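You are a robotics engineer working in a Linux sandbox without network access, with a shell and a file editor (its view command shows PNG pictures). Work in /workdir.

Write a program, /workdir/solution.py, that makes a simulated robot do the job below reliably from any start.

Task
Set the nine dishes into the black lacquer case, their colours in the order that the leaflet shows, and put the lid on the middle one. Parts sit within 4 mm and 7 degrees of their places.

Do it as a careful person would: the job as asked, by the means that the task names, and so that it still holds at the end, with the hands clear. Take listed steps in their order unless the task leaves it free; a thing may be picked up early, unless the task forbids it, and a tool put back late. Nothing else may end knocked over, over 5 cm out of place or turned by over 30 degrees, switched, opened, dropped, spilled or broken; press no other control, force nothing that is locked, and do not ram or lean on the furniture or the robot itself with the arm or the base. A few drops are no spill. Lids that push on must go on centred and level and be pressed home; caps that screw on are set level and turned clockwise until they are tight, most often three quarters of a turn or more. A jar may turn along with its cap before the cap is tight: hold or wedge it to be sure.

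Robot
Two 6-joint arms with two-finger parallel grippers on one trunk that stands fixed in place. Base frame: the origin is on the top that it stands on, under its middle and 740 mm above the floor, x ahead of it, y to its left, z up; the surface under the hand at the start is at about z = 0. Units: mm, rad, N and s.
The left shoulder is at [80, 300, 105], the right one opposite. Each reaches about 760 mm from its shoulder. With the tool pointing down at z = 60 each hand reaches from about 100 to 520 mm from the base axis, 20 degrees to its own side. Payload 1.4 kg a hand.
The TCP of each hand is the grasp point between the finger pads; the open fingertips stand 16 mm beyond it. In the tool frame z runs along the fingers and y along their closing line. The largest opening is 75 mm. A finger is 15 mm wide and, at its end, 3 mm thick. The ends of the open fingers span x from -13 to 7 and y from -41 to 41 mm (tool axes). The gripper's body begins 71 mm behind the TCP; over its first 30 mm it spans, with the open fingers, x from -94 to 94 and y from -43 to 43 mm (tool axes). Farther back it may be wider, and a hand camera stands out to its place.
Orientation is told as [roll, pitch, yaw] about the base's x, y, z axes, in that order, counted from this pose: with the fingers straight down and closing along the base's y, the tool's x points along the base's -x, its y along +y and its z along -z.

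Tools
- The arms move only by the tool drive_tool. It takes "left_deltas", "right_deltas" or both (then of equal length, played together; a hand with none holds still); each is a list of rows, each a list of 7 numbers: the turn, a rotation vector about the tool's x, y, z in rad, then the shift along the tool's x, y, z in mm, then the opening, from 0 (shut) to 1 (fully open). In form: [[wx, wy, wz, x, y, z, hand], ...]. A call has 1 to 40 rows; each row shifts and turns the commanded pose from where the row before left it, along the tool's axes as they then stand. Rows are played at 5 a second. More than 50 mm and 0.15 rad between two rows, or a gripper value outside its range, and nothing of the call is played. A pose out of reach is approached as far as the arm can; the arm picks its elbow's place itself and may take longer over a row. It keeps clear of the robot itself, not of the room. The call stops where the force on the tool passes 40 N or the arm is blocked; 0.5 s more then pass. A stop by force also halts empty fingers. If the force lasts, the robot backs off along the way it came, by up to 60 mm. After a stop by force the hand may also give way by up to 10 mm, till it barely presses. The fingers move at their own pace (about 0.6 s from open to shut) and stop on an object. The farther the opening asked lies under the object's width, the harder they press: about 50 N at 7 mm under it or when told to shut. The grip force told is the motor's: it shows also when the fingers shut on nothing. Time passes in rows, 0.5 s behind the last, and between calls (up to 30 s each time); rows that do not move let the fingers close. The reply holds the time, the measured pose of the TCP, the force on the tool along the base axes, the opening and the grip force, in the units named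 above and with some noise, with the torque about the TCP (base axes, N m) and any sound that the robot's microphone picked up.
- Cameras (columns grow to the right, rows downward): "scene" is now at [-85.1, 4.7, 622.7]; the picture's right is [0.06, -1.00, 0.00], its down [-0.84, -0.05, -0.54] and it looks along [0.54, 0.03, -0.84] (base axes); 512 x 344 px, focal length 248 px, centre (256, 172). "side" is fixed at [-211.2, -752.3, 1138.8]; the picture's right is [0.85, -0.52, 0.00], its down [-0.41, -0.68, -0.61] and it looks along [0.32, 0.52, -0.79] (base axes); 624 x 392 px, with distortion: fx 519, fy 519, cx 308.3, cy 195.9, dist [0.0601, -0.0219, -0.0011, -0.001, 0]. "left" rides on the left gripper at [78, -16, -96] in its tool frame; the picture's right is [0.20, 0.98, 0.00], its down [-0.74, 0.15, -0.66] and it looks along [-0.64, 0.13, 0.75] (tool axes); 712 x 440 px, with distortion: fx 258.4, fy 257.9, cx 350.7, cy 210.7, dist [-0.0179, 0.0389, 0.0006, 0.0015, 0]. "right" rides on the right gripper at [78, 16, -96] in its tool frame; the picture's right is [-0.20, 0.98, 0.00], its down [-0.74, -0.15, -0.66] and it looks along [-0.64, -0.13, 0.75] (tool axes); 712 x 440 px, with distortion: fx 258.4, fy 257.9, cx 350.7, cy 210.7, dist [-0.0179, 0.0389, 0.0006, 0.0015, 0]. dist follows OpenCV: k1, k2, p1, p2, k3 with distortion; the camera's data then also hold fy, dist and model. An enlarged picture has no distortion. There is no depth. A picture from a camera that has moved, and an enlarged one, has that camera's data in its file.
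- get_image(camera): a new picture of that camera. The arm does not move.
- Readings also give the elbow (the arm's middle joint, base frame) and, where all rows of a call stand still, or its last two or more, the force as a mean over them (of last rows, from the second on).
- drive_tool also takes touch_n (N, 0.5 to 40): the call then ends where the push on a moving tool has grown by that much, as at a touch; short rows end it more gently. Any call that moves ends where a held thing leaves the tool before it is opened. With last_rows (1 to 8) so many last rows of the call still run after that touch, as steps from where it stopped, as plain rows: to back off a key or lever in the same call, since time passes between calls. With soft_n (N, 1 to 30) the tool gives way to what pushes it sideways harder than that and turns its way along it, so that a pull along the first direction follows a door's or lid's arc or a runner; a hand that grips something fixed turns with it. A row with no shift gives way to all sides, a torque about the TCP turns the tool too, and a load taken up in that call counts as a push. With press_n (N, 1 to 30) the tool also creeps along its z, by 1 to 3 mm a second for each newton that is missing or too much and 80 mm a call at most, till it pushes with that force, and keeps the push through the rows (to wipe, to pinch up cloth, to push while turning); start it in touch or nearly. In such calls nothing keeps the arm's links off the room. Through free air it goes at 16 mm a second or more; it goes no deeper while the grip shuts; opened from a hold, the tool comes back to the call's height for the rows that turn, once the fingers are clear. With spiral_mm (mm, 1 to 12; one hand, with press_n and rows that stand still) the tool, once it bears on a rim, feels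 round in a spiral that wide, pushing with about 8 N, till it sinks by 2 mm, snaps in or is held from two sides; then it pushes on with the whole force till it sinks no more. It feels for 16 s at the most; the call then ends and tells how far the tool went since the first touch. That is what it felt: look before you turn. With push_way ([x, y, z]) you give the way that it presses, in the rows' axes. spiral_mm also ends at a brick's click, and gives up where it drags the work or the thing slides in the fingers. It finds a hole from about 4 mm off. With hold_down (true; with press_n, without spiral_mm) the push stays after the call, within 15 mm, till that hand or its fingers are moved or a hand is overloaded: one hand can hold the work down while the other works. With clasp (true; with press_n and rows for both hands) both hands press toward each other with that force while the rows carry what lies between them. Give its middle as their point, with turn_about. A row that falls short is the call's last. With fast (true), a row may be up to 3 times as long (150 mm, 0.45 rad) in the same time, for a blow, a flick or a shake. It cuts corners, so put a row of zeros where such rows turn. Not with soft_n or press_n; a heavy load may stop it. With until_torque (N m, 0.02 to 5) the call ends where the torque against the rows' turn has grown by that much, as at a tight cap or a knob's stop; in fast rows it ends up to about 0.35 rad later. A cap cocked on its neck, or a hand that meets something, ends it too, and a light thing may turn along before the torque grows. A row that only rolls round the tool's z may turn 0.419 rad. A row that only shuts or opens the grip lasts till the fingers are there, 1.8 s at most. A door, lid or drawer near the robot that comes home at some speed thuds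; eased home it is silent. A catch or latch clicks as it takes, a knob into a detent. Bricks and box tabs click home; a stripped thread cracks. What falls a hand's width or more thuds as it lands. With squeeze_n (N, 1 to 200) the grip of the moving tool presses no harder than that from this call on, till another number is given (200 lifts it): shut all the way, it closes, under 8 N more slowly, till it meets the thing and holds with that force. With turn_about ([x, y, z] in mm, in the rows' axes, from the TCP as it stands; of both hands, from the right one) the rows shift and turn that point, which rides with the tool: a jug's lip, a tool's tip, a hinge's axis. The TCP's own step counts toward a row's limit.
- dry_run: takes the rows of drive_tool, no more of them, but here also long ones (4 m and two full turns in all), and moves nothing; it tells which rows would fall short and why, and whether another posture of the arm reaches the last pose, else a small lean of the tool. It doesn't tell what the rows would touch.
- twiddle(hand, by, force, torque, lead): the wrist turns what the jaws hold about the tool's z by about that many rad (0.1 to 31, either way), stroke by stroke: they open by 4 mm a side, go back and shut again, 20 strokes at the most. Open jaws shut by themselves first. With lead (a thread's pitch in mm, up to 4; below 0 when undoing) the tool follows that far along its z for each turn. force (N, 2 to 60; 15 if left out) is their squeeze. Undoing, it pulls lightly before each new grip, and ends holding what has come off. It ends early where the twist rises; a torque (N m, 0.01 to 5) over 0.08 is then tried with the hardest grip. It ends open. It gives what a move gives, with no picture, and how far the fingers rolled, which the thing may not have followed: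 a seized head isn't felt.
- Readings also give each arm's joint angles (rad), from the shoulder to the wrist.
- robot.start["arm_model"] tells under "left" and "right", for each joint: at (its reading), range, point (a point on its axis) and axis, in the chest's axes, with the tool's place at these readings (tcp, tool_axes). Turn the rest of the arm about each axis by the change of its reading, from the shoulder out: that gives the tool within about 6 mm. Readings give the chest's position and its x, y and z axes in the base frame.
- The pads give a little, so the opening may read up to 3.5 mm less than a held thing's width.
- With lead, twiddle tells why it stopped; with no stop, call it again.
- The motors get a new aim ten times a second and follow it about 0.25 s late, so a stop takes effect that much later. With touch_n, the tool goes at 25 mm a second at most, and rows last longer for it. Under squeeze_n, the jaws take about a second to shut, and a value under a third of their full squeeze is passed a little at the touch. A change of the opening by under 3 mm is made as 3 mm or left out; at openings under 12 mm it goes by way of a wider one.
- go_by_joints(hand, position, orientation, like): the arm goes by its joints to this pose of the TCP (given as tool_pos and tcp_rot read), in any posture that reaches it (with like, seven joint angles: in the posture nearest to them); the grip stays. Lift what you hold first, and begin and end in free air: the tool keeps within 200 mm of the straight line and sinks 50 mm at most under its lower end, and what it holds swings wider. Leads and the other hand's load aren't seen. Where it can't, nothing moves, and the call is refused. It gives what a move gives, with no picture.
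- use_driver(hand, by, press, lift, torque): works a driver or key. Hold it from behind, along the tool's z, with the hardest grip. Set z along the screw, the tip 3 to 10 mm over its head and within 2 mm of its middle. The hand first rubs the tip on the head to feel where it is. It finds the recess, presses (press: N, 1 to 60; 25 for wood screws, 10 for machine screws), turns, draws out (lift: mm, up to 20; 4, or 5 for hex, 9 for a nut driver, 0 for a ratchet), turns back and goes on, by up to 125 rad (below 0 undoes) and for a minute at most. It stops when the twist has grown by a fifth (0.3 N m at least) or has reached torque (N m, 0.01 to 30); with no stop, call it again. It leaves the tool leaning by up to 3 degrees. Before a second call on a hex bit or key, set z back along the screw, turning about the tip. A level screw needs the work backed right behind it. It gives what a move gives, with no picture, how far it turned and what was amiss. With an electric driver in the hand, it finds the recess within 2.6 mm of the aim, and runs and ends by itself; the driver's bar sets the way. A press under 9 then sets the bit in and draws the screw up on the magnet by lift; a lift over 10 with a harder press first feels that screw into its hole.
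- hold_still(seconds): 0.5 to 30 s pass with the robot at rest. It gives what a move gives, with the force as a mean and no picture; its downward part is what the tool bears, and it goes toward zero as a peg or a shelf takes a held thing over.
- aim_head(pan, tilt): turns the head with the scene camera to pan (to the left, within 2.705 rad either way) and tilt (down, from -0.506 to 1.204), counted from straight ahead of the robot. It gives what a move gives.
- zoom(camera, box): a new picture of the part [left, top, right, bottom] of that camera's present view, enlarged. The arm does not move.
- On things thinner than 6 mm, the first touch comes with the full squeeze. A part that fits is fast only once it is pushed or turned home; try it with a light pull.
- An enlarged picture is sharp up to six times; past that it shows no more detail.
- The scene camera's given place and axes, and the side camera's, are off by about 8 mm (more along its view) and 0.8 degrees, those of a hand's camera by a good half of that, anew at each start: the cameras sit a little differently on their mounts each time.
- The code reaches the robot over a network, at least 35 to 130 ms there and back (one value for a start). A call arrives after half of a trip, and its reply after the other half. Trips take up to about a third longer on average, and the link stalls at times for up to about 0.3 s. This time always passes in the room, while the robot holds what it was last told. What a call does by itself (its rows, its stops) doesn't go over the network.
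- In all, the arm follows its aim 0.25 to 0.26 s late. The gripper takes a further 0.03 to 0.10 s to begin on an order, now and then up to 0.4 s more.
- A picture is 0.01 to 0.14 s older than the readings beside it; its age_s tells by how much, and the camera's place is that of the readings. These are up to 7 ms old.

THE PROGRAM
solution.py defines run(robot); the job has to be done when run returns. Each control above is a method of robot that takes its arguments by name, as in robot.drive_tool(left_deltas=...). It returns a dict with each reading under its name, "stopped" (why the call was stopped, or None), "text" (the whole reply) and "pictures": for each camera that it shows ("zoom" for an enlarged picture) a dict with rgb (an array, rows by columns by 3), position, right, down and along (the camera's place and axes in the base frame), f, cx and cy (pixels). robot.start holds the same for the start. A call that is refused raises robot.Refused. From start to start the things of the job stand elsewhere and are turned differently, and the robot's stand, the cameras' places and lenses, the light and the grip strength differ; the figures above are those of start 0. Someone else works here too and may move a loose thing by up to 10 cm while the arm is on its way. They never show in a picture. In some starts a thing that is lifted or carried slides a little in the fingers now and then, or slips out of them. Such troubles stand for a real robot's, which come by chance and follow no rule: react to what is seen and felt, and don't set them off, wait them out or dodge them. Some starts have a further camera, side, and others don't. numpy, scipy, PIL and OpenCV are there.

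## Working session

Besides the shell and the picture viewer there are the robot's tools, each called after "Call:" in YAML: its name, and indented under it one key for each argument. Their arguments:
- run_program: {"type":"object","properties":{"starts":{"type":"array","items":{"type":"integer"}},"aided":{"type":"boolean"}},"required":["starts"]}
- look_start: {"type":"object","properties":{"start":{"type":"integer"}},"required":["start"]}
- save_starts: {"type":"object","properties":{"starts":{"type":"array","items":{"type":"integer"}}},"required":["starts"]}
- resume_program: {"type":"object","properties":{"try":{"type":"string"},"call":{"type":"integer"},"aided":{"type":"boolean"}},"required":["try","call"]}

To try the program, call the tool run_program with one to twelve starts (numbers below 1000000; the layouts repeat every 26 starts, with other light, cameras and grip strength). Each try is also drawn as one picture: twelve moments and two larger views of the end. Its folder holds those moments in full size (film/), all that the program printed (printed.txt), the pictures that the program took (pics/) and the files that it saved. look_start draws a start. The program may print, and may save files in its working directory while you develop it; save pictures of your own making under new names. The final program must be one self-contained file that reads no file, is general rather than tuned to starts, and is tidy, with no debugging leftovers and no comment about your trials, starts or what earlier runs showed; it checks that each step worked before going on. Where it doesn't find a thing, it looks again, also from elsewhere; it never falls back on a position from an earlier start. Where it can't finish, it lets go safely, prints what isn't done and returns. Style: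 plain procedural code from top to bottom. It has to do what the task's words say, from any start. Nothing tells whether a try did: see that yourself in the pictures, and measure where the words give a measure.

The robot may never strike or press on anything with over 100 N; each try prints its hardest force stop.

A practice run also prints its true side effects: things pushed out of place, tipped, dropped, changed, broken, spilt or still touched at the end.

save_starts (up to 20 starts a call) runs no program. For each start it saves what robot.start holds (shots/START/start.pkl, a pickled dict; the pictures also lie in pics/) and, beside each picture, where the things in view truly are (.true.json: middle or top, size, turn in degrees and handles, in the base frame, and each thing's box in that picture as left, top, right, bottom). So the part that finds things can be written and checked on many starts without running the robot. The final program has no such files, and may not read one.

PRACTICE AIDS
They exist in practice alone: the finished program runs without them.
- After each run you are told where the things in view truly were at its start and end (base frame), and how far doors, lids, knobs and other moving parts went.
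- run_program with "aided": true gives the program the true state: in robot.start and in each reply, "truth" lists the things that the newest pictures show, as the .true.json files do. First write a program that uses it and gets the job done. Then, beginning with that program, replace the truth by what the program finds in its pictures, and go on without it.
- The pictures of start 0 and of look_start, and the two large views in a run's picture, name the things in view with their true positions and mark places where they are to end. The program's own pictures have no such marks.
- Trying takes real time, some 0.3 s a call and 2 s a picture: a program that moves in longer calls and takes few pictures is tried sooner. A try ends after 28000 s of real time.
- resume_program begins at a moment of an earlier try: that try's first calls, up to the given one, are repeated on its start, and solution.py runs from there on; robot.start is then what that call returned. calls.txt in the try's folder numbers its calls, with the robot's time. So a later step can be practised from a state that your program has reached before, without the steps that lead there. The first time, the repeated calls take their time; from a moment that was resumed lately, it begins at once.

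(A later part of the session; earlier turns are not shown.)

```bash
cd /workdir && cat src/i_survey.py src/j_main.py; cat devlog2.py
```

```text
# ---------------------------------------------------------------- surveying the table

HEAD_AIMS = [(0.0, 0.92), (0.25, 0.8), (-0.25, 0.8)]
COUNTS = {"ring": 8, "bowl": 1, "lid": 1}
STAND_HEIGHT = 7.0
FAIR, CLEAR = 0.7, 0.84


def scene_view(world):
    view = view_of(world["robot"].get_image(camera="scene")["pictures"]["scene"])
    return view | {"pose": view["pose"] @ world["mount"]}


def close_view(world, middle, half_width):
    """An enlarged picture of the scene camera round a point."""
    wide = world["wide"]
    half = half_width * wide["focal"][0] / carry(inverse(wide["pose"]), middle)[2] * np.array([1, 0.68])
    centre = np.clip(project(wide, middle), half, wide["rgb"].shape[1::-1] - half)
    reply = world["robot"].zoom(camera="scene", box=np.r_[centre - half, centre + half].round(1).clip(0).tolist())
    return view_of(reply["pictures"]["zoom"], wide["pose"])


def aim_head(world, pan, tilt):
    world["robot"].aim_head(pan=pan, tilt=tilt)
    world["wide"] = scene_view(world)


def calibrate_head(world):
    """Find how the scene camera truly sits: the arms' plates are known, and the case stands level with them."""
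    wide = world["wide"]
    told = wide["pose"]
    pose, quality, _ = locate(wide, joined([(SHAPES["plates"], inverse(told))]), told, spread_of(8, 0.014, rise=12))
    if quality > FAIR:
        wide["pose"] = told @ inverse(pose) @ told
    middle = np.array([290.0, 0, 0])
    case = case_in(world, close_view(world, middle, 260), middle)
    if case is not None and quality > FAIR:
        pivot = frame([(PLATE_BACK + PLATE_FRONT) / 2, 0, 0])
        pitch = turn([0, case[2, 3] / (case[0, 3] - pivot[0, 3]), 0])
        wide["pose"] = pivot @ frame(axes=pitch) @ inverse(pivot) @ wide["pose"]
    world["mount"] = inverse(told) @ wide["pose"]


def lookouts(world, first=None):
    """Views that together cover the table, each with the point round which to search it. The last are the hands'."""
    if first is not None:
        yield close_view(world, first + 20 * UP, 170), first * [1, 1, 0]
    for y in (380, -380, 0):
        middle = np.array([280.0, y, 0])
        yield close_view(world, middle, 270), middle
    arms = sorted(world["arms"], key=lambda arm: 0 if first is None else -first[1] * arm["chain"]["points"][0, 1])
    for bearing, radius in ((1.1, 200), (0.6, 200), (1.5, 170), (0, 200), (-0.7, 200), (0.8, 330), (0.3, 330)):
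        for arm in arms:
            goal = aside(arm, bearing, radius, 0)
            if clearance(arm, goal) > 20 and swing(arm, goal):
                view = hand_view(arm)
                yield view, point_under(view, view["centre"] * [1, 0.6], 0)


def case_in(world, view, centre):
    """The case's pose in a view, turned as little as may be from how it was known; None if it does not show."""
    shape, best, merit = filled_case(world), None, FAIR - 0.1
    for guess in likely_poses(view, shape, centre, 2 * np.pi, 8):
        pose, quality, _ = locate(view, shape, guess, spread_of(5, 0.02, 0.05, 8))
        quality -= 0.04 * abs(wrapped(yaw_of(pose) - yaw_of(world["case"])))
        if quality > merit:
            best, merit = pose, quality
    return best


def find_case(world):
    """Find where the case stands now; gives the view in which it shows, or None."""
    for view, centre in lookouts(world, world["case"][:3, 3]):
        pose, quality, _ = locate(view, filled_case(world), world["case"], spread_of(3, 0.02, 0.03, 6))
        if quality < CLEAR - 0.04:
            pose = case_in(world, view, centre)
        if pose is not None:
            world["case"] = upright(slid_to(view, pose, 0)[:3, 3], yaw_of(pose))
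            return view
    return None


def sighting(world, view, kind, guess):
    """A part of this kind near a guessed pose, with its colour and how clearly it shows; or None."""
    shape = SHAPES[kind]
    view = behind(view, filled_case(world), world["case"])
    view["blocks"].append(world["leaflet"])
    pose, quality, _ = locate(view, shape, guess, spread_of(5, 0.1, 0.08, 6))
    rim = carry(pose, shape["hull"][len(shape["hull"]) // 2:])
    tint = food_tint(view, kind, pose)
    covered = hidden(view["pose"][:3, 3], rim, view["blocks"]).sum()
    if quality < FAIR or tint is None or covered > 1 or not in_picture(view, project(view, rim)).all():
        return None
    if kind == "lid" and tint[2] > tint_of(np.percentile(view["rgb"], 75, (0, 1)))[2] - 0.35:
        return None
    if abs(pose[2, 3] - guess[2, 3]) < 22:
        pose = slid_to(view, pose, guess[2, 3])
    return {"kind": kind, "pose": pose, "quality": quality - 0.08 * covered, "tint": tint}


def sightings(world, kinds, first=None):
    """The loose parts of these kinds that have shown so far, the clearest first; anew after each lookout."""
    seen = []
    taken = [world["case"] @ part["seat"] for part in world["parts"] if part["seat"] is not None and part["kind"] in kinds]
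    for view, centre in lookouts(world, None if first is None else first[:3, 3]):
        for kind in kinds:
            guesses = likely_poses(view, SHAPES[kind], centre + STAND_HEIGHT * UP, 2 * np.pi if kind == "ring" else EIGHTH,
                                   2 * COUNTS[kind] + 1)
            seen += [sighting(world, view, kind, guess) for guess in guesses + [first] * (first is not None)]
        kept = []
        for thing in sorted(filter(None, seen), key=lambda thing: -thing["quality"]):
            if all(np.linalg.norm((thing["pose"] - pose)[:2, 3]) > 42 for pose in taken + [other["pose"] for other in kept]):
                kept.append(thing)
        yield kept


def find_all_parts(world):
    """The eight ring dishes, the bowl and the lid, in lists by kind; None if one of them does not show."""
    for seen in sightings(world, list(COUNTS)):
        found = {kind: [thing for thing in seen if thing["kind"] == kind][:count] for kind, count in COUNTS.items()}
        complete = all(len(found[kind]) == count for kind, count in COUNTS.items())
        if complete and all(thing["quality"] > CLEAR for things in found.values() for thing in things):
            break
    return found if complete else None


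def find_part(world, part):
    """Find where a part stands now, by its shape and colour; tells whether it shows."""
    for seen in sightings(world, [part["kind"]], part["pose"]):
        found = [thing for thing in seen
                 if looks_like(world, part, thing["tint"], 0.05) and np.linalg.norm(thing["tint"] - part["tint"]) < 0.55]
        if found and found[0]["quality"] > CLEAR - 0.04:
            break
    if found:
        part["pose"] = found[0]["pose"]
    return bool(found)


def read_leaflet(world):
    """The colours that the leaflet shows round the ring, or None. It also notes the room that the leaflet takes."""
    for index, aim in enumerate(HEAD_AIMS):
        if index:
            aim_head(world, *aim)
        page = find_page(world["wide"])
        if page is None:
            continue
        view = close_view(world, carry(page, [0, PAGE_SIZE[1] / 2, 0]), 270)
        page = locate(view, SHAPES["page"], page, spread_of(3, 0.01))[0]
        figure = figure_on(view, page)
        if figure is None:
            continue
        tints = figure_tints(close_view(world, carry(page, [*figure[:2], 0]), 120), page, figure)
        corners = carry(page, SHAPES["page"]["hull"])
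        world["leaflet"] = planes_of(np.r_[corners, corners[:2] + LEAFLET_DEPTH * unit(page[:3, 1] * [1, 1, 0])])
        if index:
            aim_head(world, *HEAD_AIMS[0])
        return tints
    return None


def standardised(tints):
    """Colours measured against their own range, since print is duller than food.

    Lightness counts only above the mean: the drawing hatches dark food with pale lines.
    """
    return np.maximum((tints - tints.mean(0)) / tints.std(0), [-np.inf, -np.inf, 0])


def in_leaflet_order(dishes, printed):
    """The dishes in the order of the printed colours."""
    unlike = standardised(printed)[:, None] - standardised(np.array([dish["tint"] for dish in dishes]))
    return [dishes[index] for index in linear_sum_assignment((unlike ** 2).sum(2))[1]]


def free_spots(world, part):
    """Spots with room for a part and the fingers; first those near the part that look bare and flat."""
    view = scene_view(world)
    grid = np.stack(np.meshgrid(np.arange(40, 500, 2.5), np.arange(-500, 501, 2.5), [4], indexing="ij"), -1)[:, :, 0]
    tone = cv2.GaussianBlur(sample(view["tone"], project(view, grid)), (0, 0), 1.2)
    bare = np.linalg.norm(np.gradient(tone, axis=(0, 1)), axis=(0, 3)) < 4
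    room = 2.5 * cv2.distanceTransform(np.uint8(bare), cv2.DIST_L2, 5)[::10, ::10].ravel()
    spots = grid[::10, ::10].reshape(-1, 3)
    if lean_of(part["pose"]) < 0.05:
        spots, room = np.r_[spots, [[*part["pose"][:2, 3], 4]]], np.r_[room, 50]
    keep = (spots[:, 0] > 110) & (spots[:, 0] < 430) & (np.abs(spots[:, 1]) < np.where(spots[:, 0] > 230, 480, 200))
    keep &= np.linalg.norm(spots - world["case"][:3, 3], axis=1) > CASE_RADIUS + 65
    keep &= ~hidden(UP * 1000, spots + [60, 0, 5], [world["leaflet"]])
    for other in world["parts"]:
        if other is not part and other["seat"] is None:
            keep &= np.linalg.norm(spots - other["pose"][:3, 3], axis=1) > 100
    cost = np.linalg.norm(spots - part["pose"][:3, 3], axis=1) + 20 * np.maximum(48 - room, 0)
    return spots[keep][np.argsort(cost[keep])]


# ---------------------------------------------------------------- the job

ROUNDS = 36


def place_for(world, part):
    """Where a part is to sit, in the case's frame; the lid goes where the bowl truly is."""
    if part["kind"] == "lid":
        return raised(world["parts"][8]["seat"], BOWL_HEIGHT - LID_PLUG)
    return place_of(part["index"])


def sits_well(pose, place, limit):
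    miss = step_between(place, pose)
    return np.linalg.norm(miss[:2]) < limit and abs(miss[2]) < limit + 0.5 and np.linalg.norm(miss[3:]) < 0.025 * limit


def check_seats(world, view):
    """Give up the seat of a part that no longer sits in its place and that the fingers can still get at."""
    inside = [part for part in world["parts"]
              if part["seat"] is not None or np.linalg.norm((part["pose"] - world["case"])[:2, 3]) < CASE_RADIUS]
    case = locate(view, filled_case(world), world["case"], spread_of(3, 0.02, 0.03, 6))[0]
    for part in inside:
        if part["seat"] is None or part["kind"] != inside[-1]["kind"]:
            continue
        shape = SHAPES[part["kind"]]
        rim = frame(shape["hull"][-1] * UP)
        place = min(twins(part["kind"], place_for(world, part)), key=lambda twin: np.abs(twin - part["seat"]).sum())
        pose, quality, _ = locate(behind(view, filled_case(world, part), case), shape, case @ part["seat"],
                                  spread_of(2.5, 0.04, 0.04, 3))
        pose = inverse(case) @ slid_to(view, pose @ rim, (case @ place @ rim)[2, 3]) @ inverse(rim)
        part["pose"] = world["case"] @ pose
        if quality < 0.5 or not sits_well(pose, place, 3.4 + 0.5 * part["settings"]):
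            part["seat"] = None


def refuges(world, move):
    """Poses in which to stand the held part: on a near free spot, on one that is easier to reach, where it was."""
    arm, part = move["arm"], move["arm"]["held"]
    spots = free_spots(world, part)
    for least in (0.1, 0.195):
        for spot in spots:
            ease = comfort(arm, part["kind"], poses_on(spot))[:, move["index"]] - move["hold"]["worth"]
            if ease.max() > least:
                yield poses_on(spot)[ease.argmax()]
                break
    yield move["start"]


def put_aside(world, move):
    """Stand the held part, which cannot go into the case now, on the table; at worst right under the hand."""
    arm = move["arm"]
    if not is_empty(arm) and not any(set_down(arm, pose) or is_empty(arm) for pose in refuges(world, move)):
        hanging = tool_of(arm) @ inverse(arm["grip"])
        lower_onto(arm, raised(hanging, -hanging[2, 3]))
        let_go(arm)
    arm["held"] = None


def bring(world, part):
    """One go at a part: into its place, or to a spot from where it can get there. False if no arm has a way."""
    kind = part["kind"]
    goals = twins(kind, world["case"] @ place_for(world, part))
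    move = direct = best_move(world, part, twins(kind, part["pose"]), goals)
    if direct is None or direct["merit"] < 0.06:
        relay = relay_move(world, part, goals, free_spots(world, part))
        if relay and (direct is None or relay["merit"] > direct["merit"] + 0.03):
            move = relay
    if move is None:
        return False
    arm, place = move["arm"], inverse(world["case"]) @ move["goal"]
    done = take(world, arm, part, move["start"], move["hold"])
    if done and move is direct:
        pose = set_in(world, arm, place)
        done = pose is not None and sits_well(pose, place, 2.6 + 0.3 * part["settings"])
        if pose is not None:
            part["pose"], part["settings"] = world["case"] @ pose, part["settings"] + 1
        if done:
            part["seat"] = upright([*pose[:2, 3], place[2, 3]], yaw_of(pose))
    elif done:
        done = set_down(arm, move["goal"])
        part["relays"].append(move["goal"][:3, 3])
    if not done:
        part["failed"].append((arm["side"], move["index"]))
    if arm["held"]:
        put_aside(world, move)
    park(arm)
    return True


def park_both(world):
    for arm in world["arms"]:
        park(arm)


def get_ready(world):
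    """Calibrate the cameras, read the leaflet and find the things; gives what is amiss, or None."""
    for arm in world["arms"]:
        calibrated = calibrate_camera(arm)
        park(arm)
        if not calibrated:
            calibrate_camera(arm)
    aim_head(world, *HEAD_AIMS[0])
    calibrate_head(world)
    printed = read_leaflet(world)
    if printed is None:
        return "the leaflet cannot be read"
    for arm, other in zip(world["arms"], world["arms"][::-1]):
        feet = (octagon(45) + [30, 0], octagon(55) + other["chain"]["points"][0, :2])
        arm["obstacles"] = [world["leaflet"]] + [planes_of(prism(foot, 0, 400)) for foot in feet]
    if find_case(world) is None:
        return "the case is not to be seen"
    park_both(world)
    found = find_all_parts(world)
    if found is None:
        return "not all the dishes and the lid are to be seen"
    names = [f"ring dish {number}" for number in range(1, 9)] + ["the middle dish", "the lid"]
    for index, thing in enumerate(in_leaflet_order(found["ring"], printed) + found["bowl"] + found["lid"]):
        world["parts"].append(thing | {"name": names[index], "index": index, "seat": None,
                                       "failed": [], "relays": [], "settings": 0})
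    return None


def fill_case(world):
    """Set the parts in, in their order, and check the case after each; gives what is amiss, or None."""
    for _ in range(ROUNDS):
        park_both(world)
        view = find_case(world)
        if view is None:
            return "the case is not to be seen"
        check_seats(world, view)
        part = next((part for part in world["parts"] if part["seat"] is None), None)
        if part is None:
            return None
        park_both(world)
        if not find_part(world, part):
            return f"{part['name']} is not to be seen standing upright"
        park_both(world)
        if not bring(world, part):
            return f"no arm can bring {part['name']} to its place"
    return "too many goes went wrong"


def run(robot):
    world = {"robot": robot, "arms": [arm_of(robot, side) for side in ("left", "right")], "parts": [],
             "mount": np.eye(4), "case": upright([310, 0, 0], -np.pi / 2)}
    try:
        amiss = get_ready(world) or fill_case(world)
        park_both(world)
    except robot.Refused as refusal:
        amiss = f"the robot refused a call ({refusal})"
    if amiss:
        left = [part["name"] for part in world["parts"] if part["seat"] is None] or ["everything"]
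        print(f"Not done: {amiss}. Still to be set in: {', '.join(left)}.")
    else:
        print("Done: the nine dishes are in the case and the lid is on the middle one.")

import pickle,time
LOG=[];NOTES=[];MOVES=[];STATE={'truth':None,'clock':0,'w':None};OUT=[]
NAMES=['carrot dish','cucumber dish','egg yolk dish','beef dish','egg white dish','pepper dish','mushroom dish','radish dish','wheat wrap dish','inlaid lid']
def tp(t): return upright([*t['centre'][:2],t['centre'][2]-t['size'][2]/2],np.radians(t['yaw']))
def say(*a): OUT.append(f"{STATE['clock']:.0f} L{len(LOG)} "+' '.join(str(np.round(np.asarray(x,float),2).tolist()) if isinstance(x,(np.ndarray,float,np.floating)) else str(x) for x in a))
def TT(): return {x['name']:x for x in STATE['truth'] or []}
def true_rel(i):
    t=TT();name=NAMES[i]
    if name not in t or 'lacquer case' not in t: return ''
    s=step_between(tp(t['lacquer case'])@place_of(i),tp(t[name]))
    return f"T {s[:3].round(1).tolist()} tilt {t[name]['tilt']} yaw {np.degrees(wrapped(s[5],EIGHTH)):.0f}"
_locate=locate
def locate(view,shape,prior,spread):
    r=_locate(view,shape,prior,spread)
    LOG.append(dict(pic=view.get('pic'),pose=view['pose'],blocks=view['blocks'],shape=next((k for k,s in SHAPES.items() if s is shape),shape),prior=prior,spread=spread,r=r,note=len(NOTES),truth=STATE['truth']))
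    return r
_view_of=view_of
def view_of(picture,pose=None): return _view_of(picture,pose)|{'pic':picture}
_follow=follow
def follow(arm,path,free=True):
    q0=arm['joints'];r=_follow(arm,path,free)
    MOVES.append(dict(side=arm['side'],q0=q0,path=path,q=arm['joints'],aim=arm['aim'],free=free,ok=r,held=bool(arm['held']),lead=arm['lead'].copy(),note=len(NOTES),opening=arm['opening']))
    if not r: say('STOPPED',arm['side'],tool_of(arm)[:3,3])
    return r
def wrap(name,f):
    g=globals()[name]
    def h(*a,**k):
        r=g(*a,**k);f(r,*a,**k);return r
    globals()[name]=h
def terr(p):
    t=TT().get(NAMES[p['index']]);return '' if t is None else (p['pose']-tp(t))[:3,3].round().tolist()
wrap('glide',lambda r,arm,*a,**k: r or say('  glide FAILED'))
wrap('swing',lambda r,arm,*a,**k: r or say('  swing FAILED'))
wrap('can_reach',lambda r,arm,t: r or say('  dry REJECT',arm['side'],t[:3,3],crowding(arm,t),STATE.get('dry')))
wrap('regain_aim',lambda r,arm:say('  regain',arm['side'],arm['adrift']))
wrap('calibrate_camera',lambda r,arm:say('calib',arm['side'],LOG[-1]['r'][1]))
wrap('find_all_parts',lambda r,w:say('all',r and np.array([t['quality'] for v in r.values() for t in v])))
wrap('get_ready',lambda r,w:say('ready',r,[terr(p) for p in w['parts']]))
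wrap('find_case',lambda r,w:say('case',r is not None,w['case'][:3,3],np.degrees(yaw_of(w['case'])),LOG[-1]['r'][1]))
wrap('find_part',lambda r,w,p:say('find',NAMES[p['index']],r,p['pose'][:3,3],terr(p)))
wrap('best_move',lambda r,w,p,*a:say(' move',r and (r['arm']['side'],r['index'],round(float(r['merit']),2))))
wrap('looks_like',lambda r,w,p,t,m: m>.2 and say('  tint',r,np.linalg.norm(t-p['tint'])))
wrap('take',lambda r,w,a,p,pose,g:say(' take',r if r else 'FAILED',a['opening'],*((step_between(g['grip'],a['grip'])*[1,1,1,57,57,57],) if r else ())))
def _held(r,a,v):
    if not r: say('  held LOST',a['opening'],LOG[-2]['r'][1],LOG[-1]['r'][1])
    elif LOG[-1]['r'][1]>LOG[-2]['r'][1]+.15: say('  SLID',step_between(LOG[-1]['prior'],LOG[-1]['r'][0])*[1,1,1,57,57,57],LOG[-2]['r'][1],LOG[-1]['r'][1])
wrap('look_at_held',_held)
def _look(r,w,a,c,s):
    if r is None: say('  look FAILED');return
    p=a['held'];now=inverse(r)@tool_of(a)@inverse(a['grip']);pl=min(twins(p['kind'],place_for(w,p)),key=lambda t:np.abs(t-now)[:3,:3].sum())
    say('   at',(step_between(pl,now)*[1,1,1,57,57,57]).round(1),round(corner_miss(p['kind'],now,pl),1),'q',LOG[-3]['r'][1],LOG[-2]['r'][1],true_rel(p['index']))
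wrap('look_into_case',_look)
_set_in=set_in
def set_in(w,a,place):
    p=a['held'];r=_set_in(w,a,place)
    say(' left',NAMES[p['index']],'FAILED' if r is None else (step_between(place,r)*[1,1,1,57,57,57]).round(1),true_rel(p['index']));return r
wrap('sits_well',lambda r,pose,place,l: r or say('  NOT WELL',step_between(place,pose)*[1,1,1,57,57,57],l))
wrap('lower_onto',lambda r,a,pose:say(' lowered',r,pose[:3,3],tool_of(a)[:3,3]))
wrap('free_spots',lambda r,w,p:say(' spots',len(r)))
wrap('put_aside',lambda r,w,m:say(' PUT ASIDE'))
_cs=check_seats
def check_seats(w,v):
    STATE['w']=w;b=[p['seat'] is not None for p in w['parts']];_cs(w,v)
    for p,x in zip(w['parts'],b):
        if x and p['seat'] is None: say('SEAT DROPPED',NAMES[p['index']],true_rel(p['index']))
class Spy:
    def __init__(s,r): s.r=r;s.start=r.start;s.Refused=r.Refused;STATE['truth']=r.start.get('truth')
    def __getattr__(s,n):
        def f(**k):
            x=getattr(s.r,n)(**k);STATE['clock']=x.get('clock',STATE['clock'])
            if x.get('pictures') and 'truth' in x: STATE['truth']=list((TT()|{t['name']:t for t in x['truth']}).values())
            if n=='dry_run': STATE['dry']=x['text'][:130]
            if 'out of reach' in x['text']: say('SHORT',[l for l in x['text'].split('\n') if 'out of reach' in l])
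            if x.get('stopped'): say('STOP',n,x['stopped'])
            if 'ound' in x['text'] or 'heard' in x['text']: say('SOUND',[l for l in x['text'].split('\n') if 'ound' in l or 'heard' in l])
            return x
        return f
_run=run
def run(robot):
    robot=Spy(robot)
    try:
        _run(robot);robot.get_image(camera='scene')
        for i in range(10): say('END',NAMES[i],true_rel(i))
    finally:
        open('log.txt','w').write('\n'.join(OUT)+'\n');pickle.dump(dict(log=LOG,notes=NOTES,moves=MOVES),open('log.pkl','wb'))
```

```bash
cd /workdir && grep -H -E "left the tool|held LOST|SLID" runs/*/log.txt | cut -c1-170; ls runs | wc -l; ls runs/019_start152; grep -n -B6 -A12 "left the tool" runs/019_start152/log.txt | cut -c1-200
```

```text
runs/015_start104/log.txt:110 L129 STOP drive_tool stopped in row 7 (left hand): the held thing left the tool; the commanded pose is now the measured one
runs/015_start104/log.txt:110 L131   held LOST 0.0 0.32 0.34
runs/015_start104/log.txt:477 L400   SLID [0.04, 0.26, 2.33, -1.14, -2.06, -1.05] 0.7 0.78
runs/015_start104/log.txt:551 L451 STOP drive_tool stopped in row 8 (left hand): the held thing left the tool; the commanded pose is now the measured one
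runs/015_start104/log.txt:551 L453   held LOST 0.0 0.32 0.33
runs/015_start104/log.txt:671 L552   SLID [3.77, 0.6, 3.97, -0.34, 0.45, 0.06] 0.63 0.74
runs/016_start109/log.txt:299 L269 STOP drive_tool stopped in row 8 (right hand): the held thing left the tool; the commanded pose is now the measured one
runs/016_start109/log.txt:299 L271   held LOST 32.5 0.37 0.37
runs/016_start112/log.txt:456 L582   held LOST 56.3 0.32 0.47
runs/016_start119/log.txt:875 L862 STOP drive_tool stopped in row 9 (left hand): the held thing left the tool; the commanded pose is now the measured one
runs/016_start119/log.txt:875 L864   held LOST 0.0 0.31 0.38
runs/016_start119/log.txt:933 L883 STOP drive_tool stopped in row 6 (left hand): the held thing left the tool; the commanded pose is now the measured one
runs/016_start119/log.txt:933 L885   held LOST 0.0 0.35 0.32
runs/016_start120/log.txt:877 L709   SLID [3.38, 0.69, -9.95, 1.24, -4.91, 0.69] 0.34 0.69
runs/018_start124/log.txt:673 L711 STOP drive_tool stopped in row 9 (right hand): the held thing left the tool; the commanded pose is now the measured one
runs/018_start124/log.txt:673 L713   held LOST 0.0 0.15 0.17
runs/018_start131/log.txt:570 L507 STOP drive_tool stopped in row 10 (left hand): the held thing left the tool; the commanded pose is now the measured one
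runs/018_start131/log.txt:570 L509   held LOST 30.7 0.28 0.24
runs/018_start131/log.txt:580 L511   held LOST 0.0 0.2 0.21
runs/018_start137/log.txt:244 L215 STOP drive_tool stopped in row 8 (right hand): the held thing left the tool; the commanded pose is now the measured one
runs/018_start137/log.txt:244 L217   held LOST 0.0 0.24 0.27
runs/018_start137/log.txt:860 L682 STOP drive_tool stopped in row 9 (left hand): the held thing left the tool; the commanded pose is now the measured one
runs/018_start148/log.txt:573 L461 STOP drive_tool stopped in row 9 (left hand): the held thing left the tool; the commanded pose is now the measured one
runs/018_start148/log.txt:573 L463   held LOST 11.9 0.22 0.27
runs/019_start132/log.txt:370 L325   SLID [-5.82, 0.4, 4.9, 0.52, 9.79, 0.43] 0.43 0.75
runs/019_start132/log.txt:438 L367 STOP drive_tool stopped in row 19 (right hand): the held thing left the tool; the commanded pose is now the measured one
runs/019_start132/log.txt:445 L369   held LOST 0.0 0.12 0.2
runs/019_start152/log.txt:645 L492 STOP drive_tool stopped in row 27 (right hand): the held thing left the tool; the commanded pose is now the measured one
67
calls.txt
film
film.png
log.pkl
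log.txt
pics
printed.txt
solution.py
109-598 L461  left pepper dish [1.5, -0.3, 2.2, -0.5, -0.9, 0.4] T [-1.9, -0.2, 0.0] tilt 0 yaw -0
110-621 L462 case True [370.73, 8.81, 0.0] -88.69 0.98
111-621 L487 find mushroom dish True [246.26, -453.92, 7.0] [1.0, -3.0, -1.0]
112-621 L487  move ('right', 7, 0.24)
113-629 L488   tint True 0.07
114-639 L492  take True 56.1 [2.02, 0.21, 2.08, 0.04, 1.22, -0.36]
115:645 L492 STOP drive_tool stopped in row 27 (right hand): the held thing left the tool; the commanded pose is now the measured one
116-645 L492 STOPPED right [300.32, -397.21, 105.21]
117-645 L492   swing FAILED
118-645 L492  left mushroom dish FAILED T [140.0, 529.4, 67.0] tilt 0 yaw -20
119-645 L492  PUT ASIDE
120-654 L492   regain right False
121-654 L493 case True [370.71, 8.84, 0.0] -88.68 0.98
122-654 L516 find mushroom dish True [308.86, -419.53, 7.0] [2.0, -4.0, -1.0]
123-654 L516  move ('right', 13, 0.16)
124-662 L517   tint True 0.02
125-671 L521  take True 2.1 [-1.51, 0.04, 0.34, -0.32, 0.24, 0.26]
126-686 L524    at [1.1, 1.6, 63.7, 1.0, 0.9, -0.0] 1.9 q 0.92 0.89 T [0.5, 0.9, 63.0] tilt 2 yaw -1
127-688 L527    at [3.3, -0.1, 41.4, 1.1, 0.1, 0.4] 3.5 q 0.93 0.9 T [1.4, -0.1, 40.0] tilt 2 yaw 0
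```

```bash
cd /workdir && grep -n -B8 -A14 "left the tool" runs/019_start132/log.txt | cut -c1-200; grep -n -B25 "left cucumber dish FAILED" runs/019_start132/log.txt | cut -c1-160
```

```text
83-378 L334    at [0.6, 0.3, 6.8, 0.1, -0.5, 0.0] 0.7 q 0.86 0.66 T [0.9, -0.1, 6.0] tilt 1 yaw 0
84-379 L337    at [-0.3, 0.4, 0.9, -0.7, -0.3, 0.2] 0.6 q 0.86 0.68 T [-0.2, 0.9, 1.0] tilt 1 yaw 0
85-385 L339  left egg yolk dish [-1.3, 0.5, 0.9, 0.1, -0.4, 0.0] T [-0.1, -0.1, 0.0] tilt 0 yaw 0
86-411 L340 case True [361.75, 22.86, 0.0] -92.61 0.93
87-411 L362 find beef dish True [269.4, -296.17, 7.0] [1.0, -1.0, -1.0]
88-411 L362  move ('right', 2, 0.29)
89-425 L363   tint True 0.12
90-434 L367  take True 56.3 [1.44, 0.05, 1.81, 0.39, 0.53, -0.04]
91:438 L367 STOP drive_tool stopped in row 19 (right hand): the held thing left the tool; the commanded pose is now the measured one
92-438 L367 STOPPED right [309.62, -227.72, 105.02]
93-438 L367   swing FAILED
94-438 L367  left beef dish FAILED T [-281.2, -100.8, 65.0] tilt 1 yaw -2
95-438 L367  spots 118
96-445 L369   held LOST 0.0 0.12 0.2
97-445 L369  PUT ASIDE
98-459 L369   regain right False
99-459 L370 case True [361.75, 22.86, 0.0] -92.62 0.93
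100-459 L392 find beef dish True [299.12, -220.45, 7.0] [2.0, -0.0, -1.0]
101-459 L392  move ('right', 4, 0.28)
102-473 L393   tint True 0.12
103-484 L398  take True 56.5 [-0.48, -0.05, 1.8, 0.04, 1.58, 0.76]
104-490 L401    at [-0.7, 4.2, 67.5, -0.6, 1.0, 0.2] 4.4 q 0.91 0.71 T [-0.6, 4.6, 68.0] tilt 2 yaw 0
105-492 L404    at [-3.8, 5.3, 41.8, -0.2, 1.2, -0.5] 6.9 q 0.9 0.71 T [-2.8, 5.2, 42.0] tilt 2 yaw 0
24-126 L145    at [2.0, 0.5, 67.6, 0.8, 4.5, -0.2] 2.2 q 0.94 0.69 T [1.7, 1.2, 69.0] tilt 5 yaw -1
25-129 L148    at [-2.0, -1.2, 41.7, -0.1, 1.2, -0.1] 2.4 q 0.91 0.69 T [-3.9, -0.6, 43.0] tilt 1 yaw -1
26-131 L151    at [-0.1, 0.2, 21.5, -0.1, 0.0, 0.3] 0.4 q 0.89 0.63 T [-1.1, 1.0, 23.0] tilt 1 yaw 0
27-133 L154    at [-0.2, 0.8, 5.7, -0.1, 0.2, 0.1] 0.9 q 0.89 0.56 T [-1.1, 1.0, 7.0] tilt 1 yaw -1
28-135 L157    at [-0.7, -0.1, 3.9, -0.3, -0.3, 0.1] 0.8 q 0.88 0.55 T [-1.1, 1.0, 4.0] tilt 1 yaw -1
29-136 L160    at [1.7, -0.0, 5.4, -0.2, 0.3, 0.2] 1.8 q 0.92 0.57 T [-0.4, 0.3, 6.0] tilt 1 yaw -1
30-138 L163    at [2.7, -0.1, 3.2, -0.2, -0.4, 0.2] 2.8 q 0.93 0.57 T [1.0, 0.4, 4.0] tilt 1 yaw -1
31-139 L166    at [-0.9, -0.1, 3.3, -0.0, 0.1, 0.5] 1.2 q 0.89 0.57 T [-3.2, 0.2, 4.0] tilt 1 yaw -1
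32-141 L169    at [-0.6, -0.2, 3.2, 0.0, -0.0, 0.1] 0.7 q 0.9 0.57 T [-2.5, 0.9, 4.0] tilt 1 yaw -1
33-144 L172    at [1.4, -2.3, 41.3, 0.4, 0.9, -0.4] 2.9 q 0.91 0.69 T [-1.7, -1.1, 43.0] tilt 1 yaw -2
34-147 L175    at [1.1, -0.3, 18.9, 0.7, -0.3, 0.2] 1.2 q 0.87 0.6 T [-3.2, 0.2, 21.0] tilt 1 yaw -2
35-149 L178    at [0.4, 0.9, 7.1, 0.1, -0.1, 0.2] 1.1 q 0.84 0.56 T [-3.3, 1.6, 9.0] tilt 2 yaw -2
36-150 L181    at [0.1, -0.3, 3.1, -1.0, 0.1, -0.2] 0.4 q 0.87 0.55 T [-2.5, 0.9, 4.0] tilt 2 yaw -2
37-154 L184    at [-7.1, 1.7, 43.3, -0.8, 0.0, -1.4] 8.3 q 0.83 0.69 T [-6.9, 2.1, 43.0] tilt 1 yaw -1
38-156 L187    at [-3.1, 0.4, 45.0, -0.0, 0.2, -0.1] 3.2 q 0.83 0.69 T [-1.8, 0.3, 44.0] tilt 1 yaw 0
39-158 L190    at [-1.4, -1.3, 19.1, 0.0, 0.3, 0.1] 2.0 q 0.81 0.61 T [-0.3, -1.1, 18.0] tilt 0 yaw 0
40-160 L193    at [-0.5, -1.1, 8.2, 0.2, 0.4, 0.1] 1.3 q 0.81 0.6 T [0.4, -0.3, 7.0] tilt 0 yaw 0
41-162 L196    at [-0.7, -0.7, 4.7, 0.0, -0.4, -0.2] 1.2 q 0.79 0.59 T [0.4, -0.3, 4.0] tilt 0 yaw 0
42-165 L199    at [1.7, 0.2, 45.4, -0.1, -0.1, -0.3] 1.9 q 0.82 0.68 T [2.4, 0.5, 45.0] tilt 0 yaw 0
43-168 L202    at [0.9, 0.8, 20.5, -0.0, 0.2, -0.0] 1.2 q 0.82 0.63 T [1.7, 1.2, 20.0] tilt 0 yaw 0
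44-170 L205    at [0.8, 0.6, 6.3, 0.0, 0.3, 0.2] 1.2 q 0.79 0.57 T [2.4, 0.5, 6.0] tilt 1 yaw 0
45-172 L208    at [1.4, 0.7, 5.8, -0.1, -1.4, 0.1] 1.7 q 0.8 0.57 T [2.4, 0.5, 4.0] tilt 0 yaw 0
46-175 L211    at [-1.9, 1.3, 41.7, 0.1, 0.9, -0.3] 2.6 q 0.82 0.71 T [-0.5, 1.8, 41.0] tilt 1 yaw 0
47-178 L214    at [-1.1, 0.1, 18.5, 0.1, 0.1, -0.1] 1.1 q 0.81 0.61 T [-0.4, 0.3, 18.0] tilt 0 yaw 0
48-179 L217    at [-0.8, -0.5, 7.5, 0.1, 0.2, 0.1] 1.1 q 0.79 0.58 T [0.4, -0.3, 7.0] tilt 0 yaw 0
49:179 L217  left cucumber dish FAILED T [0.4, -0.3, 7.0] tilt 0 yaw 0
```

```bash
cd /workdir && sed -n 16,25p runs/019_start132/log.txt | cut -c1-160; sed -n 50,66p runs/019_start132/log.txt | cut -c1-160; cat t45.py; grep -n -B32 "left egg white dish FAILED" runs/019_start144/log.txt | cut -c1-140
```

```text
69 L111    at [-0.4, -0.4, 8.9, -0.0, 0.2, -0.0] 0.6 q 0.87 0.52 T [-0.1, -0.1, 9.0] tilt 1 yaw 0
71 L114    at [1.5, -0.2, 0.6, 0.2, -0.1, -0.7] 1.9 q 0.85 0.53 T [0.9, -0.1, 0.0] tilt 1 yaw 0
76 L116  left carrot dish [2.5, -0.1, 1.6, 0.2, -0.7, -0.3] T [0.9, -0.1, 0.0] tilt 0 yaw 0
96 L117 case True [361.52, 23.27, 0.0] -93.06 0.98
96 L137 find cucumber dish True [265.9, 206.88, 7.0] [1.0, 2.0, -1.0]
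96 L137  move ('left', 2, 0.3)
110 L138   tint True 0.07
120 L142  take True 56.3 [-0.47, -0.03, 2.46, 0.6, -0.1, 0.05]
126 L145    at [2.0, 0.5, 67.6, 0.8, 4.5, -0.2] 2.2 q 0.94 0.69 T [1.7, 1.2, 69.0] tilt 5 yaw -1
129 L148    at [-2.0, -1.2, 41.7, -0.1, 1.2, -0.1] 2.4 q 0.91 0.69 T [-3.9, -0.6, 43.0] tilt 1 yaw -1
179 L217  spots 93
200 L219  lowered True [265.9, 206.88, 4.0] [260.12, 209.65, 33.26]
205 L219  PUT ASIDE
219 L220 case True [361.51, 23.11, -0.0] -92.87 0.91
219 L240 find cucumber dish True [266.45, 206.85, 7.0] [1.0, 1.0, -1.0]
219 L240  move ('left', 4, 0.28)
234 L241   tint True 0.04
243 L245  take True 56.5 [0.89, -0.06, 0.81, 0.68, 1.83, 0.15]
250 L248    at [-3.3, 0.4, 64.8, 0.3, 1.9, -0.7] 3.7 q 0.83 0.76 T [-1.8, 0.3, 64.0] tilt 2 yaw 0
252 L251    at [-2.5, -0.8, 41.3, -0.3, 1.1, -0.3] 2.8 q 0.82 0.75 T [-1.1, -0.4, 40.0] tilt 2 yaw 0
253 L254    at [-2.3, -0.5, 41.9, -0.2, 0.6, -0.2] 2.5 q 0.81 0.73 T [-1.1, -0.4, 41.0] tilt 1 yaw 0
256 L257    at [1.2, -0.1, 18.3, 0.2, 0.3, 0.3] 1.4 q 0.81 0.7 T [1.8, -0.3, 17.0] tilt 0 yaw 0
258 L260    at [-1.4, -0.1, 6.0, 0.0, -0.1, -0.0] 1.4 q 0.8 0.63 T [0.4, -0.3, 5.0] tilt 0 yaw 0
259 L263    at [-0.9, -0.0, 0.7, 0.2, -0.3, 0.1] 1.0 q 0.8 0.63 T [0.4, -0.3, 0.0] tilt 0 yaw 0
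265 L265  left cucumber dish [-0.9, 0.2, 0.7, 0.6, -0.2, 0.3] T [0.4, -0.3, 0.0] tilt 0 yaw 0
286 L266 case True [361.59, 22.92, 0.0] -92.63 0.92
286 L287 find egg yolk dish True [202.52, 432.26, 7.0] [3.0, 1.0, 1.0]
from dev import *
run=sys.argv[1];L=pickle.load(open(glob.glob(f'runs/*{run}*/log.pkl')[0],'rb'))['log']
for spec in sys.argv[2:]:
    a,b=map(int,spec.split('-'));g0=None
    for i in range(a,b):
        l=L[i]
        if abs(l['spread'][1]-.7)<1e-6:
            g=inverse(l['r'][0])@l['pose']
            if g0 is None: g0=g
            d=step_between(np.eye(4),g@inverse(g0));c=L[i-1]
            print(i,(d*[1,1,1,57,57,57]).round(1),'z',(inverse(c['r'][0])@l['r'][0])[2,3].round(1)-6)
    print()
60-334 L282    at [1.1, -0.9, -0.4, -0.3, -0.1, 0.1] 1.5 q 0.89 0.54 T [-0.8, -0.3, 0.0] tilt 0 yaw -1
61-340 L284  left beef dish [0.1, -1.1, -0.4, 0.2, -0.1, -0.1] T [-0.8, -0.3, 0.0] tilt 0 yaw -1
62-362 L285 case True [348.9, 8.73, 0.0] -91.99 0.98
63-362 L308 find egg white dish True [395.1, -360.04, 7.0] [3.0, -3.0, -1.0]
64-362 L308  move ('right', 6, 0.24)
65-372 L309   tint True 0.06
66-381 L313  take True 56.6 [-1.19, -0.0, 0.91, -0.06, -0.22, 0.28]
67-388 L316    at [-2.4, 1.2, 64.6, -0.7, 0.2, -0.5] 3.1 q 0.83 0.69 T [-1.7, 1.0, 65.0] tilt 1 yaw -2
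68-391 L319    at [-0.1, 2.3, 45.9, 0.9, 0.3, 0.6] 2.7 q 0.79 0.72 T [-0.7, 2.0, 46.0] tilt 1 yaw -1
69-392 L322    at [-0.4, 0.7, 43.0, 0.7, 0.5, 0.6] 1.1 q 0.79 0.71 T [-0.7, 1.0, 43.0] tilt 1 yaw -1
70-394 L325    at [-0.2, 0.0, 18.9, -0.9, -1.0, -0.2] 0.3 q 0.8 0.66 T [-1.7, 1.0, 17.0] tilt 1 yaw -2
71-396 L328    at [-0.2, 0.1, 7.4, 0.1, -0.3, 0.0] 0.2 q 0.82 0.66 T [-1.7, 1.0, 6.0] tilt 2 yaw -2
72-398 L331    at [-1.0, 0.1, 3.3, -0.4, -0.6, -0.5] 1.3 q 0.75 0.66 T [-0.7, -0.0, 1.0] tilt 2 yaw -1
73-399 L334    at [0.2, -0.6, 5.5, 0.5, 0.2, -0.0] 0.6 q 0.8 0.66 T [-0.7, -0.0, 4.0] tilt 3 yaw -1
74-401 L337    at [0.5, 0.0, 3.9, -0.3, -0.1, -0.4] 0.7 q 0.77 0.65 T [0.3, -0.0, 1.0] tilt 2 yaw -1
75-402 L340    at [1.8, -0.6, 9.0, -0.6, -0.4, -0.1] 2.0 q 0.78 0.67 T [2.3, -1.0, 6.0] tilt 2 yaw -1
76-404 L343    at [0.5, -0.2, 3.3, 0.0, -0.6, 0.3] 0.8 q 0.79 0.64 T [0.3, -0.0, 1.0] tilt 2 yaw -1
77-408 L346    at [-1.4, -0.9, 41.0, 1.7, 0.4, 0.4] 1.9 q 0.83 0.72 T [-1.7, -1.0, 41.0] tilt 2 yaw -1
78-410 L349    at [-3.4, -1.7, 17.5, -0.2, -0.2, -0.1] 3.9 q 0.8 0.64 T [-4.7, -1.1, 17.0] tilt 1 yaw -2
79-412 L352    at [-2.7, 1.2, 4.5, -0.3, 0.5, -0.2] 3.1 q 0.79 0.65 T [-3.7, 1.9, 3.0] tilt 2 yaw -2
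80-413 L355    at [-0.7, 1.1, 3.5, -0.7, -0.0, -0.2] 1.4 q 0.77 0.64 T [-1.7, 2.0, 2.0] tilt 2 yaw -2
81-417 L358    at [0.9, -0.5, 44.3, 1.1, 0.5, 0.4] 1.3 q 0.83 0.71 T [1.3, -1.0, 44.0] tilt 2 yaw -1
82-419 L361    at [0.6, -1.0, 18.7, -0.9, -0.5, 0.1] 1.2 q 0.8 0.67 T [-0.7, -0.0, 16.0] tilt 1 yaw -2
83-421 L364    at [0.8, 0.7, 6.9, -0.1, 0.1, -0.4] 1.3 q 0.79 0.65 T [0.3, 1.0, 6.0] tilt 2 yaw -2
84-423 L367    at [1.0, 0.0, 3.5, -0.7, -0.3, -0.4] 1.2 q 0.78 0.65 T [1.3, 0.0, 1.0] tilt 1 yaw -1
85-426 L370    at [0.6, 1.4, 42.8, 1.5, 0.7, 0.6] 2.0 q 0.82 0.72 T [0.3, 1.0, 43.0] tilt 2 yaw -1
86-429 L373    at [-0.3, 1.0, 21.9, -1.2, -0.5, -0.0] 1.1 q 0.77 0.66 T [-0.7, 1.0, 20.0] tilt 1 yaw -1
87-431 L376    at [-0.9, 0.4, 7.1, -0.6, -0.5, -0.2] 1.1 q 0.75 0.65 T [-1.7, 1.0, 5.0] tilt 2 yaw -1
88-432 L379    at [-1.9, 0.6, 4.7, -0.3, -0.4, -0.1] 2.1 q 0.76 0.66 T [-1.7, 1.0, 2.0] tilt 2 yaw -1
89-436 L382    at [-0.2, -2.5, 42.2, 1.4, 1.1, 0.2] 2.6 q 0.82 0.71 T [0.3, -3.0, 42.0] tilt 3 yaw -1
90-438 L385    at [-0.6, -0.8, 22.0, -1.4, -0.4, -0.2] 1.2 q 0.76 0.66 T [-0.7, -0.0, 19.0] tilt 1 yaw -2
91-440 L388    at [1.7, 1.5, 5.7, -0.0, 0.3, -0.5] 2.6 q 0.78 0.65 T [2.3, 1.0, 4.0] tilt 2 yaw -1
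92:440 L388  left egg white dish FAILED T [2.3, 1.0, 4.0] tilt 2 yaw -1
```

```bash
cd /workdir && grep -n -B32 "left mushroom dish FAILED" runs/019_start144/log.txt | cut -c1-140
```

```text
131-638 L535  take True 56.4 [-0.47, 0.08, 0.6, 0.51, 0.62, -0.01]
132-658 L537  lowered True [265.0, -375.0, 4.0] [268.8, -370.73, 39.23]
133-672 L538 case True [348.99, 8.9, 0.0] -92.22 0.97
134-672 L563 find mushroom dish True [267.2, -373.79, 7.0] [1.0, -2.0, -1.0]
135-672 L563  move ('right', 7, 0.17)
136-684 L564   tint True 0.1
137-693 L568  take True 56.6 [-0.54, -0.21, 0.99, -0.0, 0.26, -0.83]
138-708 L571    at [3.9, 0.6, 68.9, 0.4, -0.1, 0.1] 4.0 q 0.94 0.71 T [2.3, 0.0, 67.0] tilt 1 yaw -1
139-711 L574    at [3.9, 2.2, 40.9, 0.9, -0.7, 0.6] 5.0 q 0.92 0.71 T [1.3, 1.0, 38.0] tilt 2 yaw -1
140-712 L577    at [-1.6, -0.9, 47.2, -0.6, 0.4, -0.0] 1.8 q 0.92 0.71 T [-3.7, -1.1, 44.0] tilt 1 yaw -1
141-715 L580    at [1.1, 1.9, 15.9, 0.0, 0.1, -0.2] 2.4 q 0.87 0.68 T [-1.7, 2.0, 14.0] tilt 1 yaw -2
142-717 L583    at [1.2, 3.3, 5.2, 1.0, 0.1, -0.4] 3.7 q 0.83 0.74 T [-0.8, 3.0, 4.0] tilt 1 yaw -2
143-718 L586    at [1.4, -0.5, 5.5, 0.3, -0.2, 0.4] 1.8 q 0.86 0.73 T [-0.7, -0.0, 4.0] tilt 1 yaw -1
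144-720 L589    at [3.4, 0.6, 3.1, 0.1, 1.2, 0.1] 3.6 q 0.82 0.69 T [-0.7, -0.0, 0.0] tilt 0 yaw -1
145-722 L592    at [-1.5, 0.1, 6.4, -0.3, -1.2, -0.1] 1.5 q 0.86 0.73 T [-4.7, 0.9, 5.0] tilt 2 yaw -1
146-723 L595    at [-2.6, -0.8, 4.4, -0.9, 0.5, 0.1] 2.8 q 0.84 0.72 T [-5.7, -0.1, 3.0] tilt 1 yaw -1
147-725 L598    at [0.8, 0.8, 8.2, -0.2, 0.1, -0.4] 1.4 q 0.85 0.73 T [-1.7, 1.0, 7.0] tilt 0 yaw -2
148-726 L601    at [0.4, 1.3, 4.4, 0.0, 0.6, -0.2] 1.5 q 0.84 0.75 T [-1.7, 2.0, 3.0] tilt 0 yaw -1
149-730 L604    at [-0.4, 0.5, 46.6, 0.2, 0.1, 0.4] 0.8 q 0.93 0.74 T [-2.7, -0.1, 44.0] tilt 1 yaw -1
150-733 L607    at [0.7, 1.8, 16.2, 0.3, -0.3, 0.3] 2.2 q 0.86 0.71 T [-2.7, 1.9, 14.0] tilt 1 yaw -1
151-734 L610    at [-0.9, 1.1, 8.5, 0.3, -0.1, -0.3] 1.7 q 0.87 0.73 T [-3.7, 0.9, 7.0] tilt 1 yaw -2
152-736 L613    at [-2.4, -0.8, 4.5, -0.3, 0.6, 0.2] 2.7 q 0.84 0.74 T [-5.7, -0.1, 3.0] tilt 0 yaw -1
153-740 L616    at [-0.4, 1.9, 42.7, -0.2, 0.1, -0.2] 2.1 q 0.92 0.74 T [-2.7, 1.9, 40.0] tilt 1 yaw -2
154-742 L619    at [2.8, 0.2, 17.4, 0.5, -0.3, 0.3] 3.0 q 0.87 0.72 T [-0.7, -0.0, 16.0] tilt 1 yaw -1
155-744 L622    at [2.6, -0.3, 5.7, 0.3, -0.4, -0.3] 2.8 q 0.84 0.76 T [-0.7, -0.0, 4.0] tilt 1 yaw -2
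156-746 L625    at [4.3, 1.1, 2.7, 0.4, 1.9, 0.1] 4.5 q 0.82 0.69 T [-0.7, -0.0, 0.0] tilt 0 yaw -1
157-750 L628    at [-3.6, -0.1, 46.7, -1.3, -0.8, 0.0] 3.6 q 0.93 0.7 T [-6.7, -0.1, 44.0] tilt 1 yaw -1
158-752 L631    at [-2.3, 1.6, 15.8, 0.1, -0.4, -0.4] 3.2 q 0.87 0.7 T [-4.7, 1.9, 14.0] tilt 1 yaw -2
159-754 L634    at [-1.6, 1.4, 5.1, 0.7, -0.0, -0.1] 2.2 q 0.86 0.75 T [-4.7, 1.9, 4.0] tilt 1 yaw -1
160-756 L637    at [-2.4, 0.2, 4.1, -0.3, 0.7, -0.2] 2.5 q 0.86 0.75 T [-4.7, 0.9, 3.0] tilt 0 yaw -1
161-759 L640    at [1.6, 1.6, 47.1, -0.2, 0.4, 0.4] 2.6 q 0.93 0.68 T [-0.7, 1.0, 45.0] tilt 0 yaw -1
162-762 L643    at [3.3, 0.4, 16.3, -0.0, -0.4, 0.2] 3.4 q 0.87 0.69 T [0.3, 1.0, 15.0] tilt 1 yaw -1
163:762 L643  left mushroom dish FAILED T [0.3, 1.0, 15.0] tilt 1 yaw -1
```

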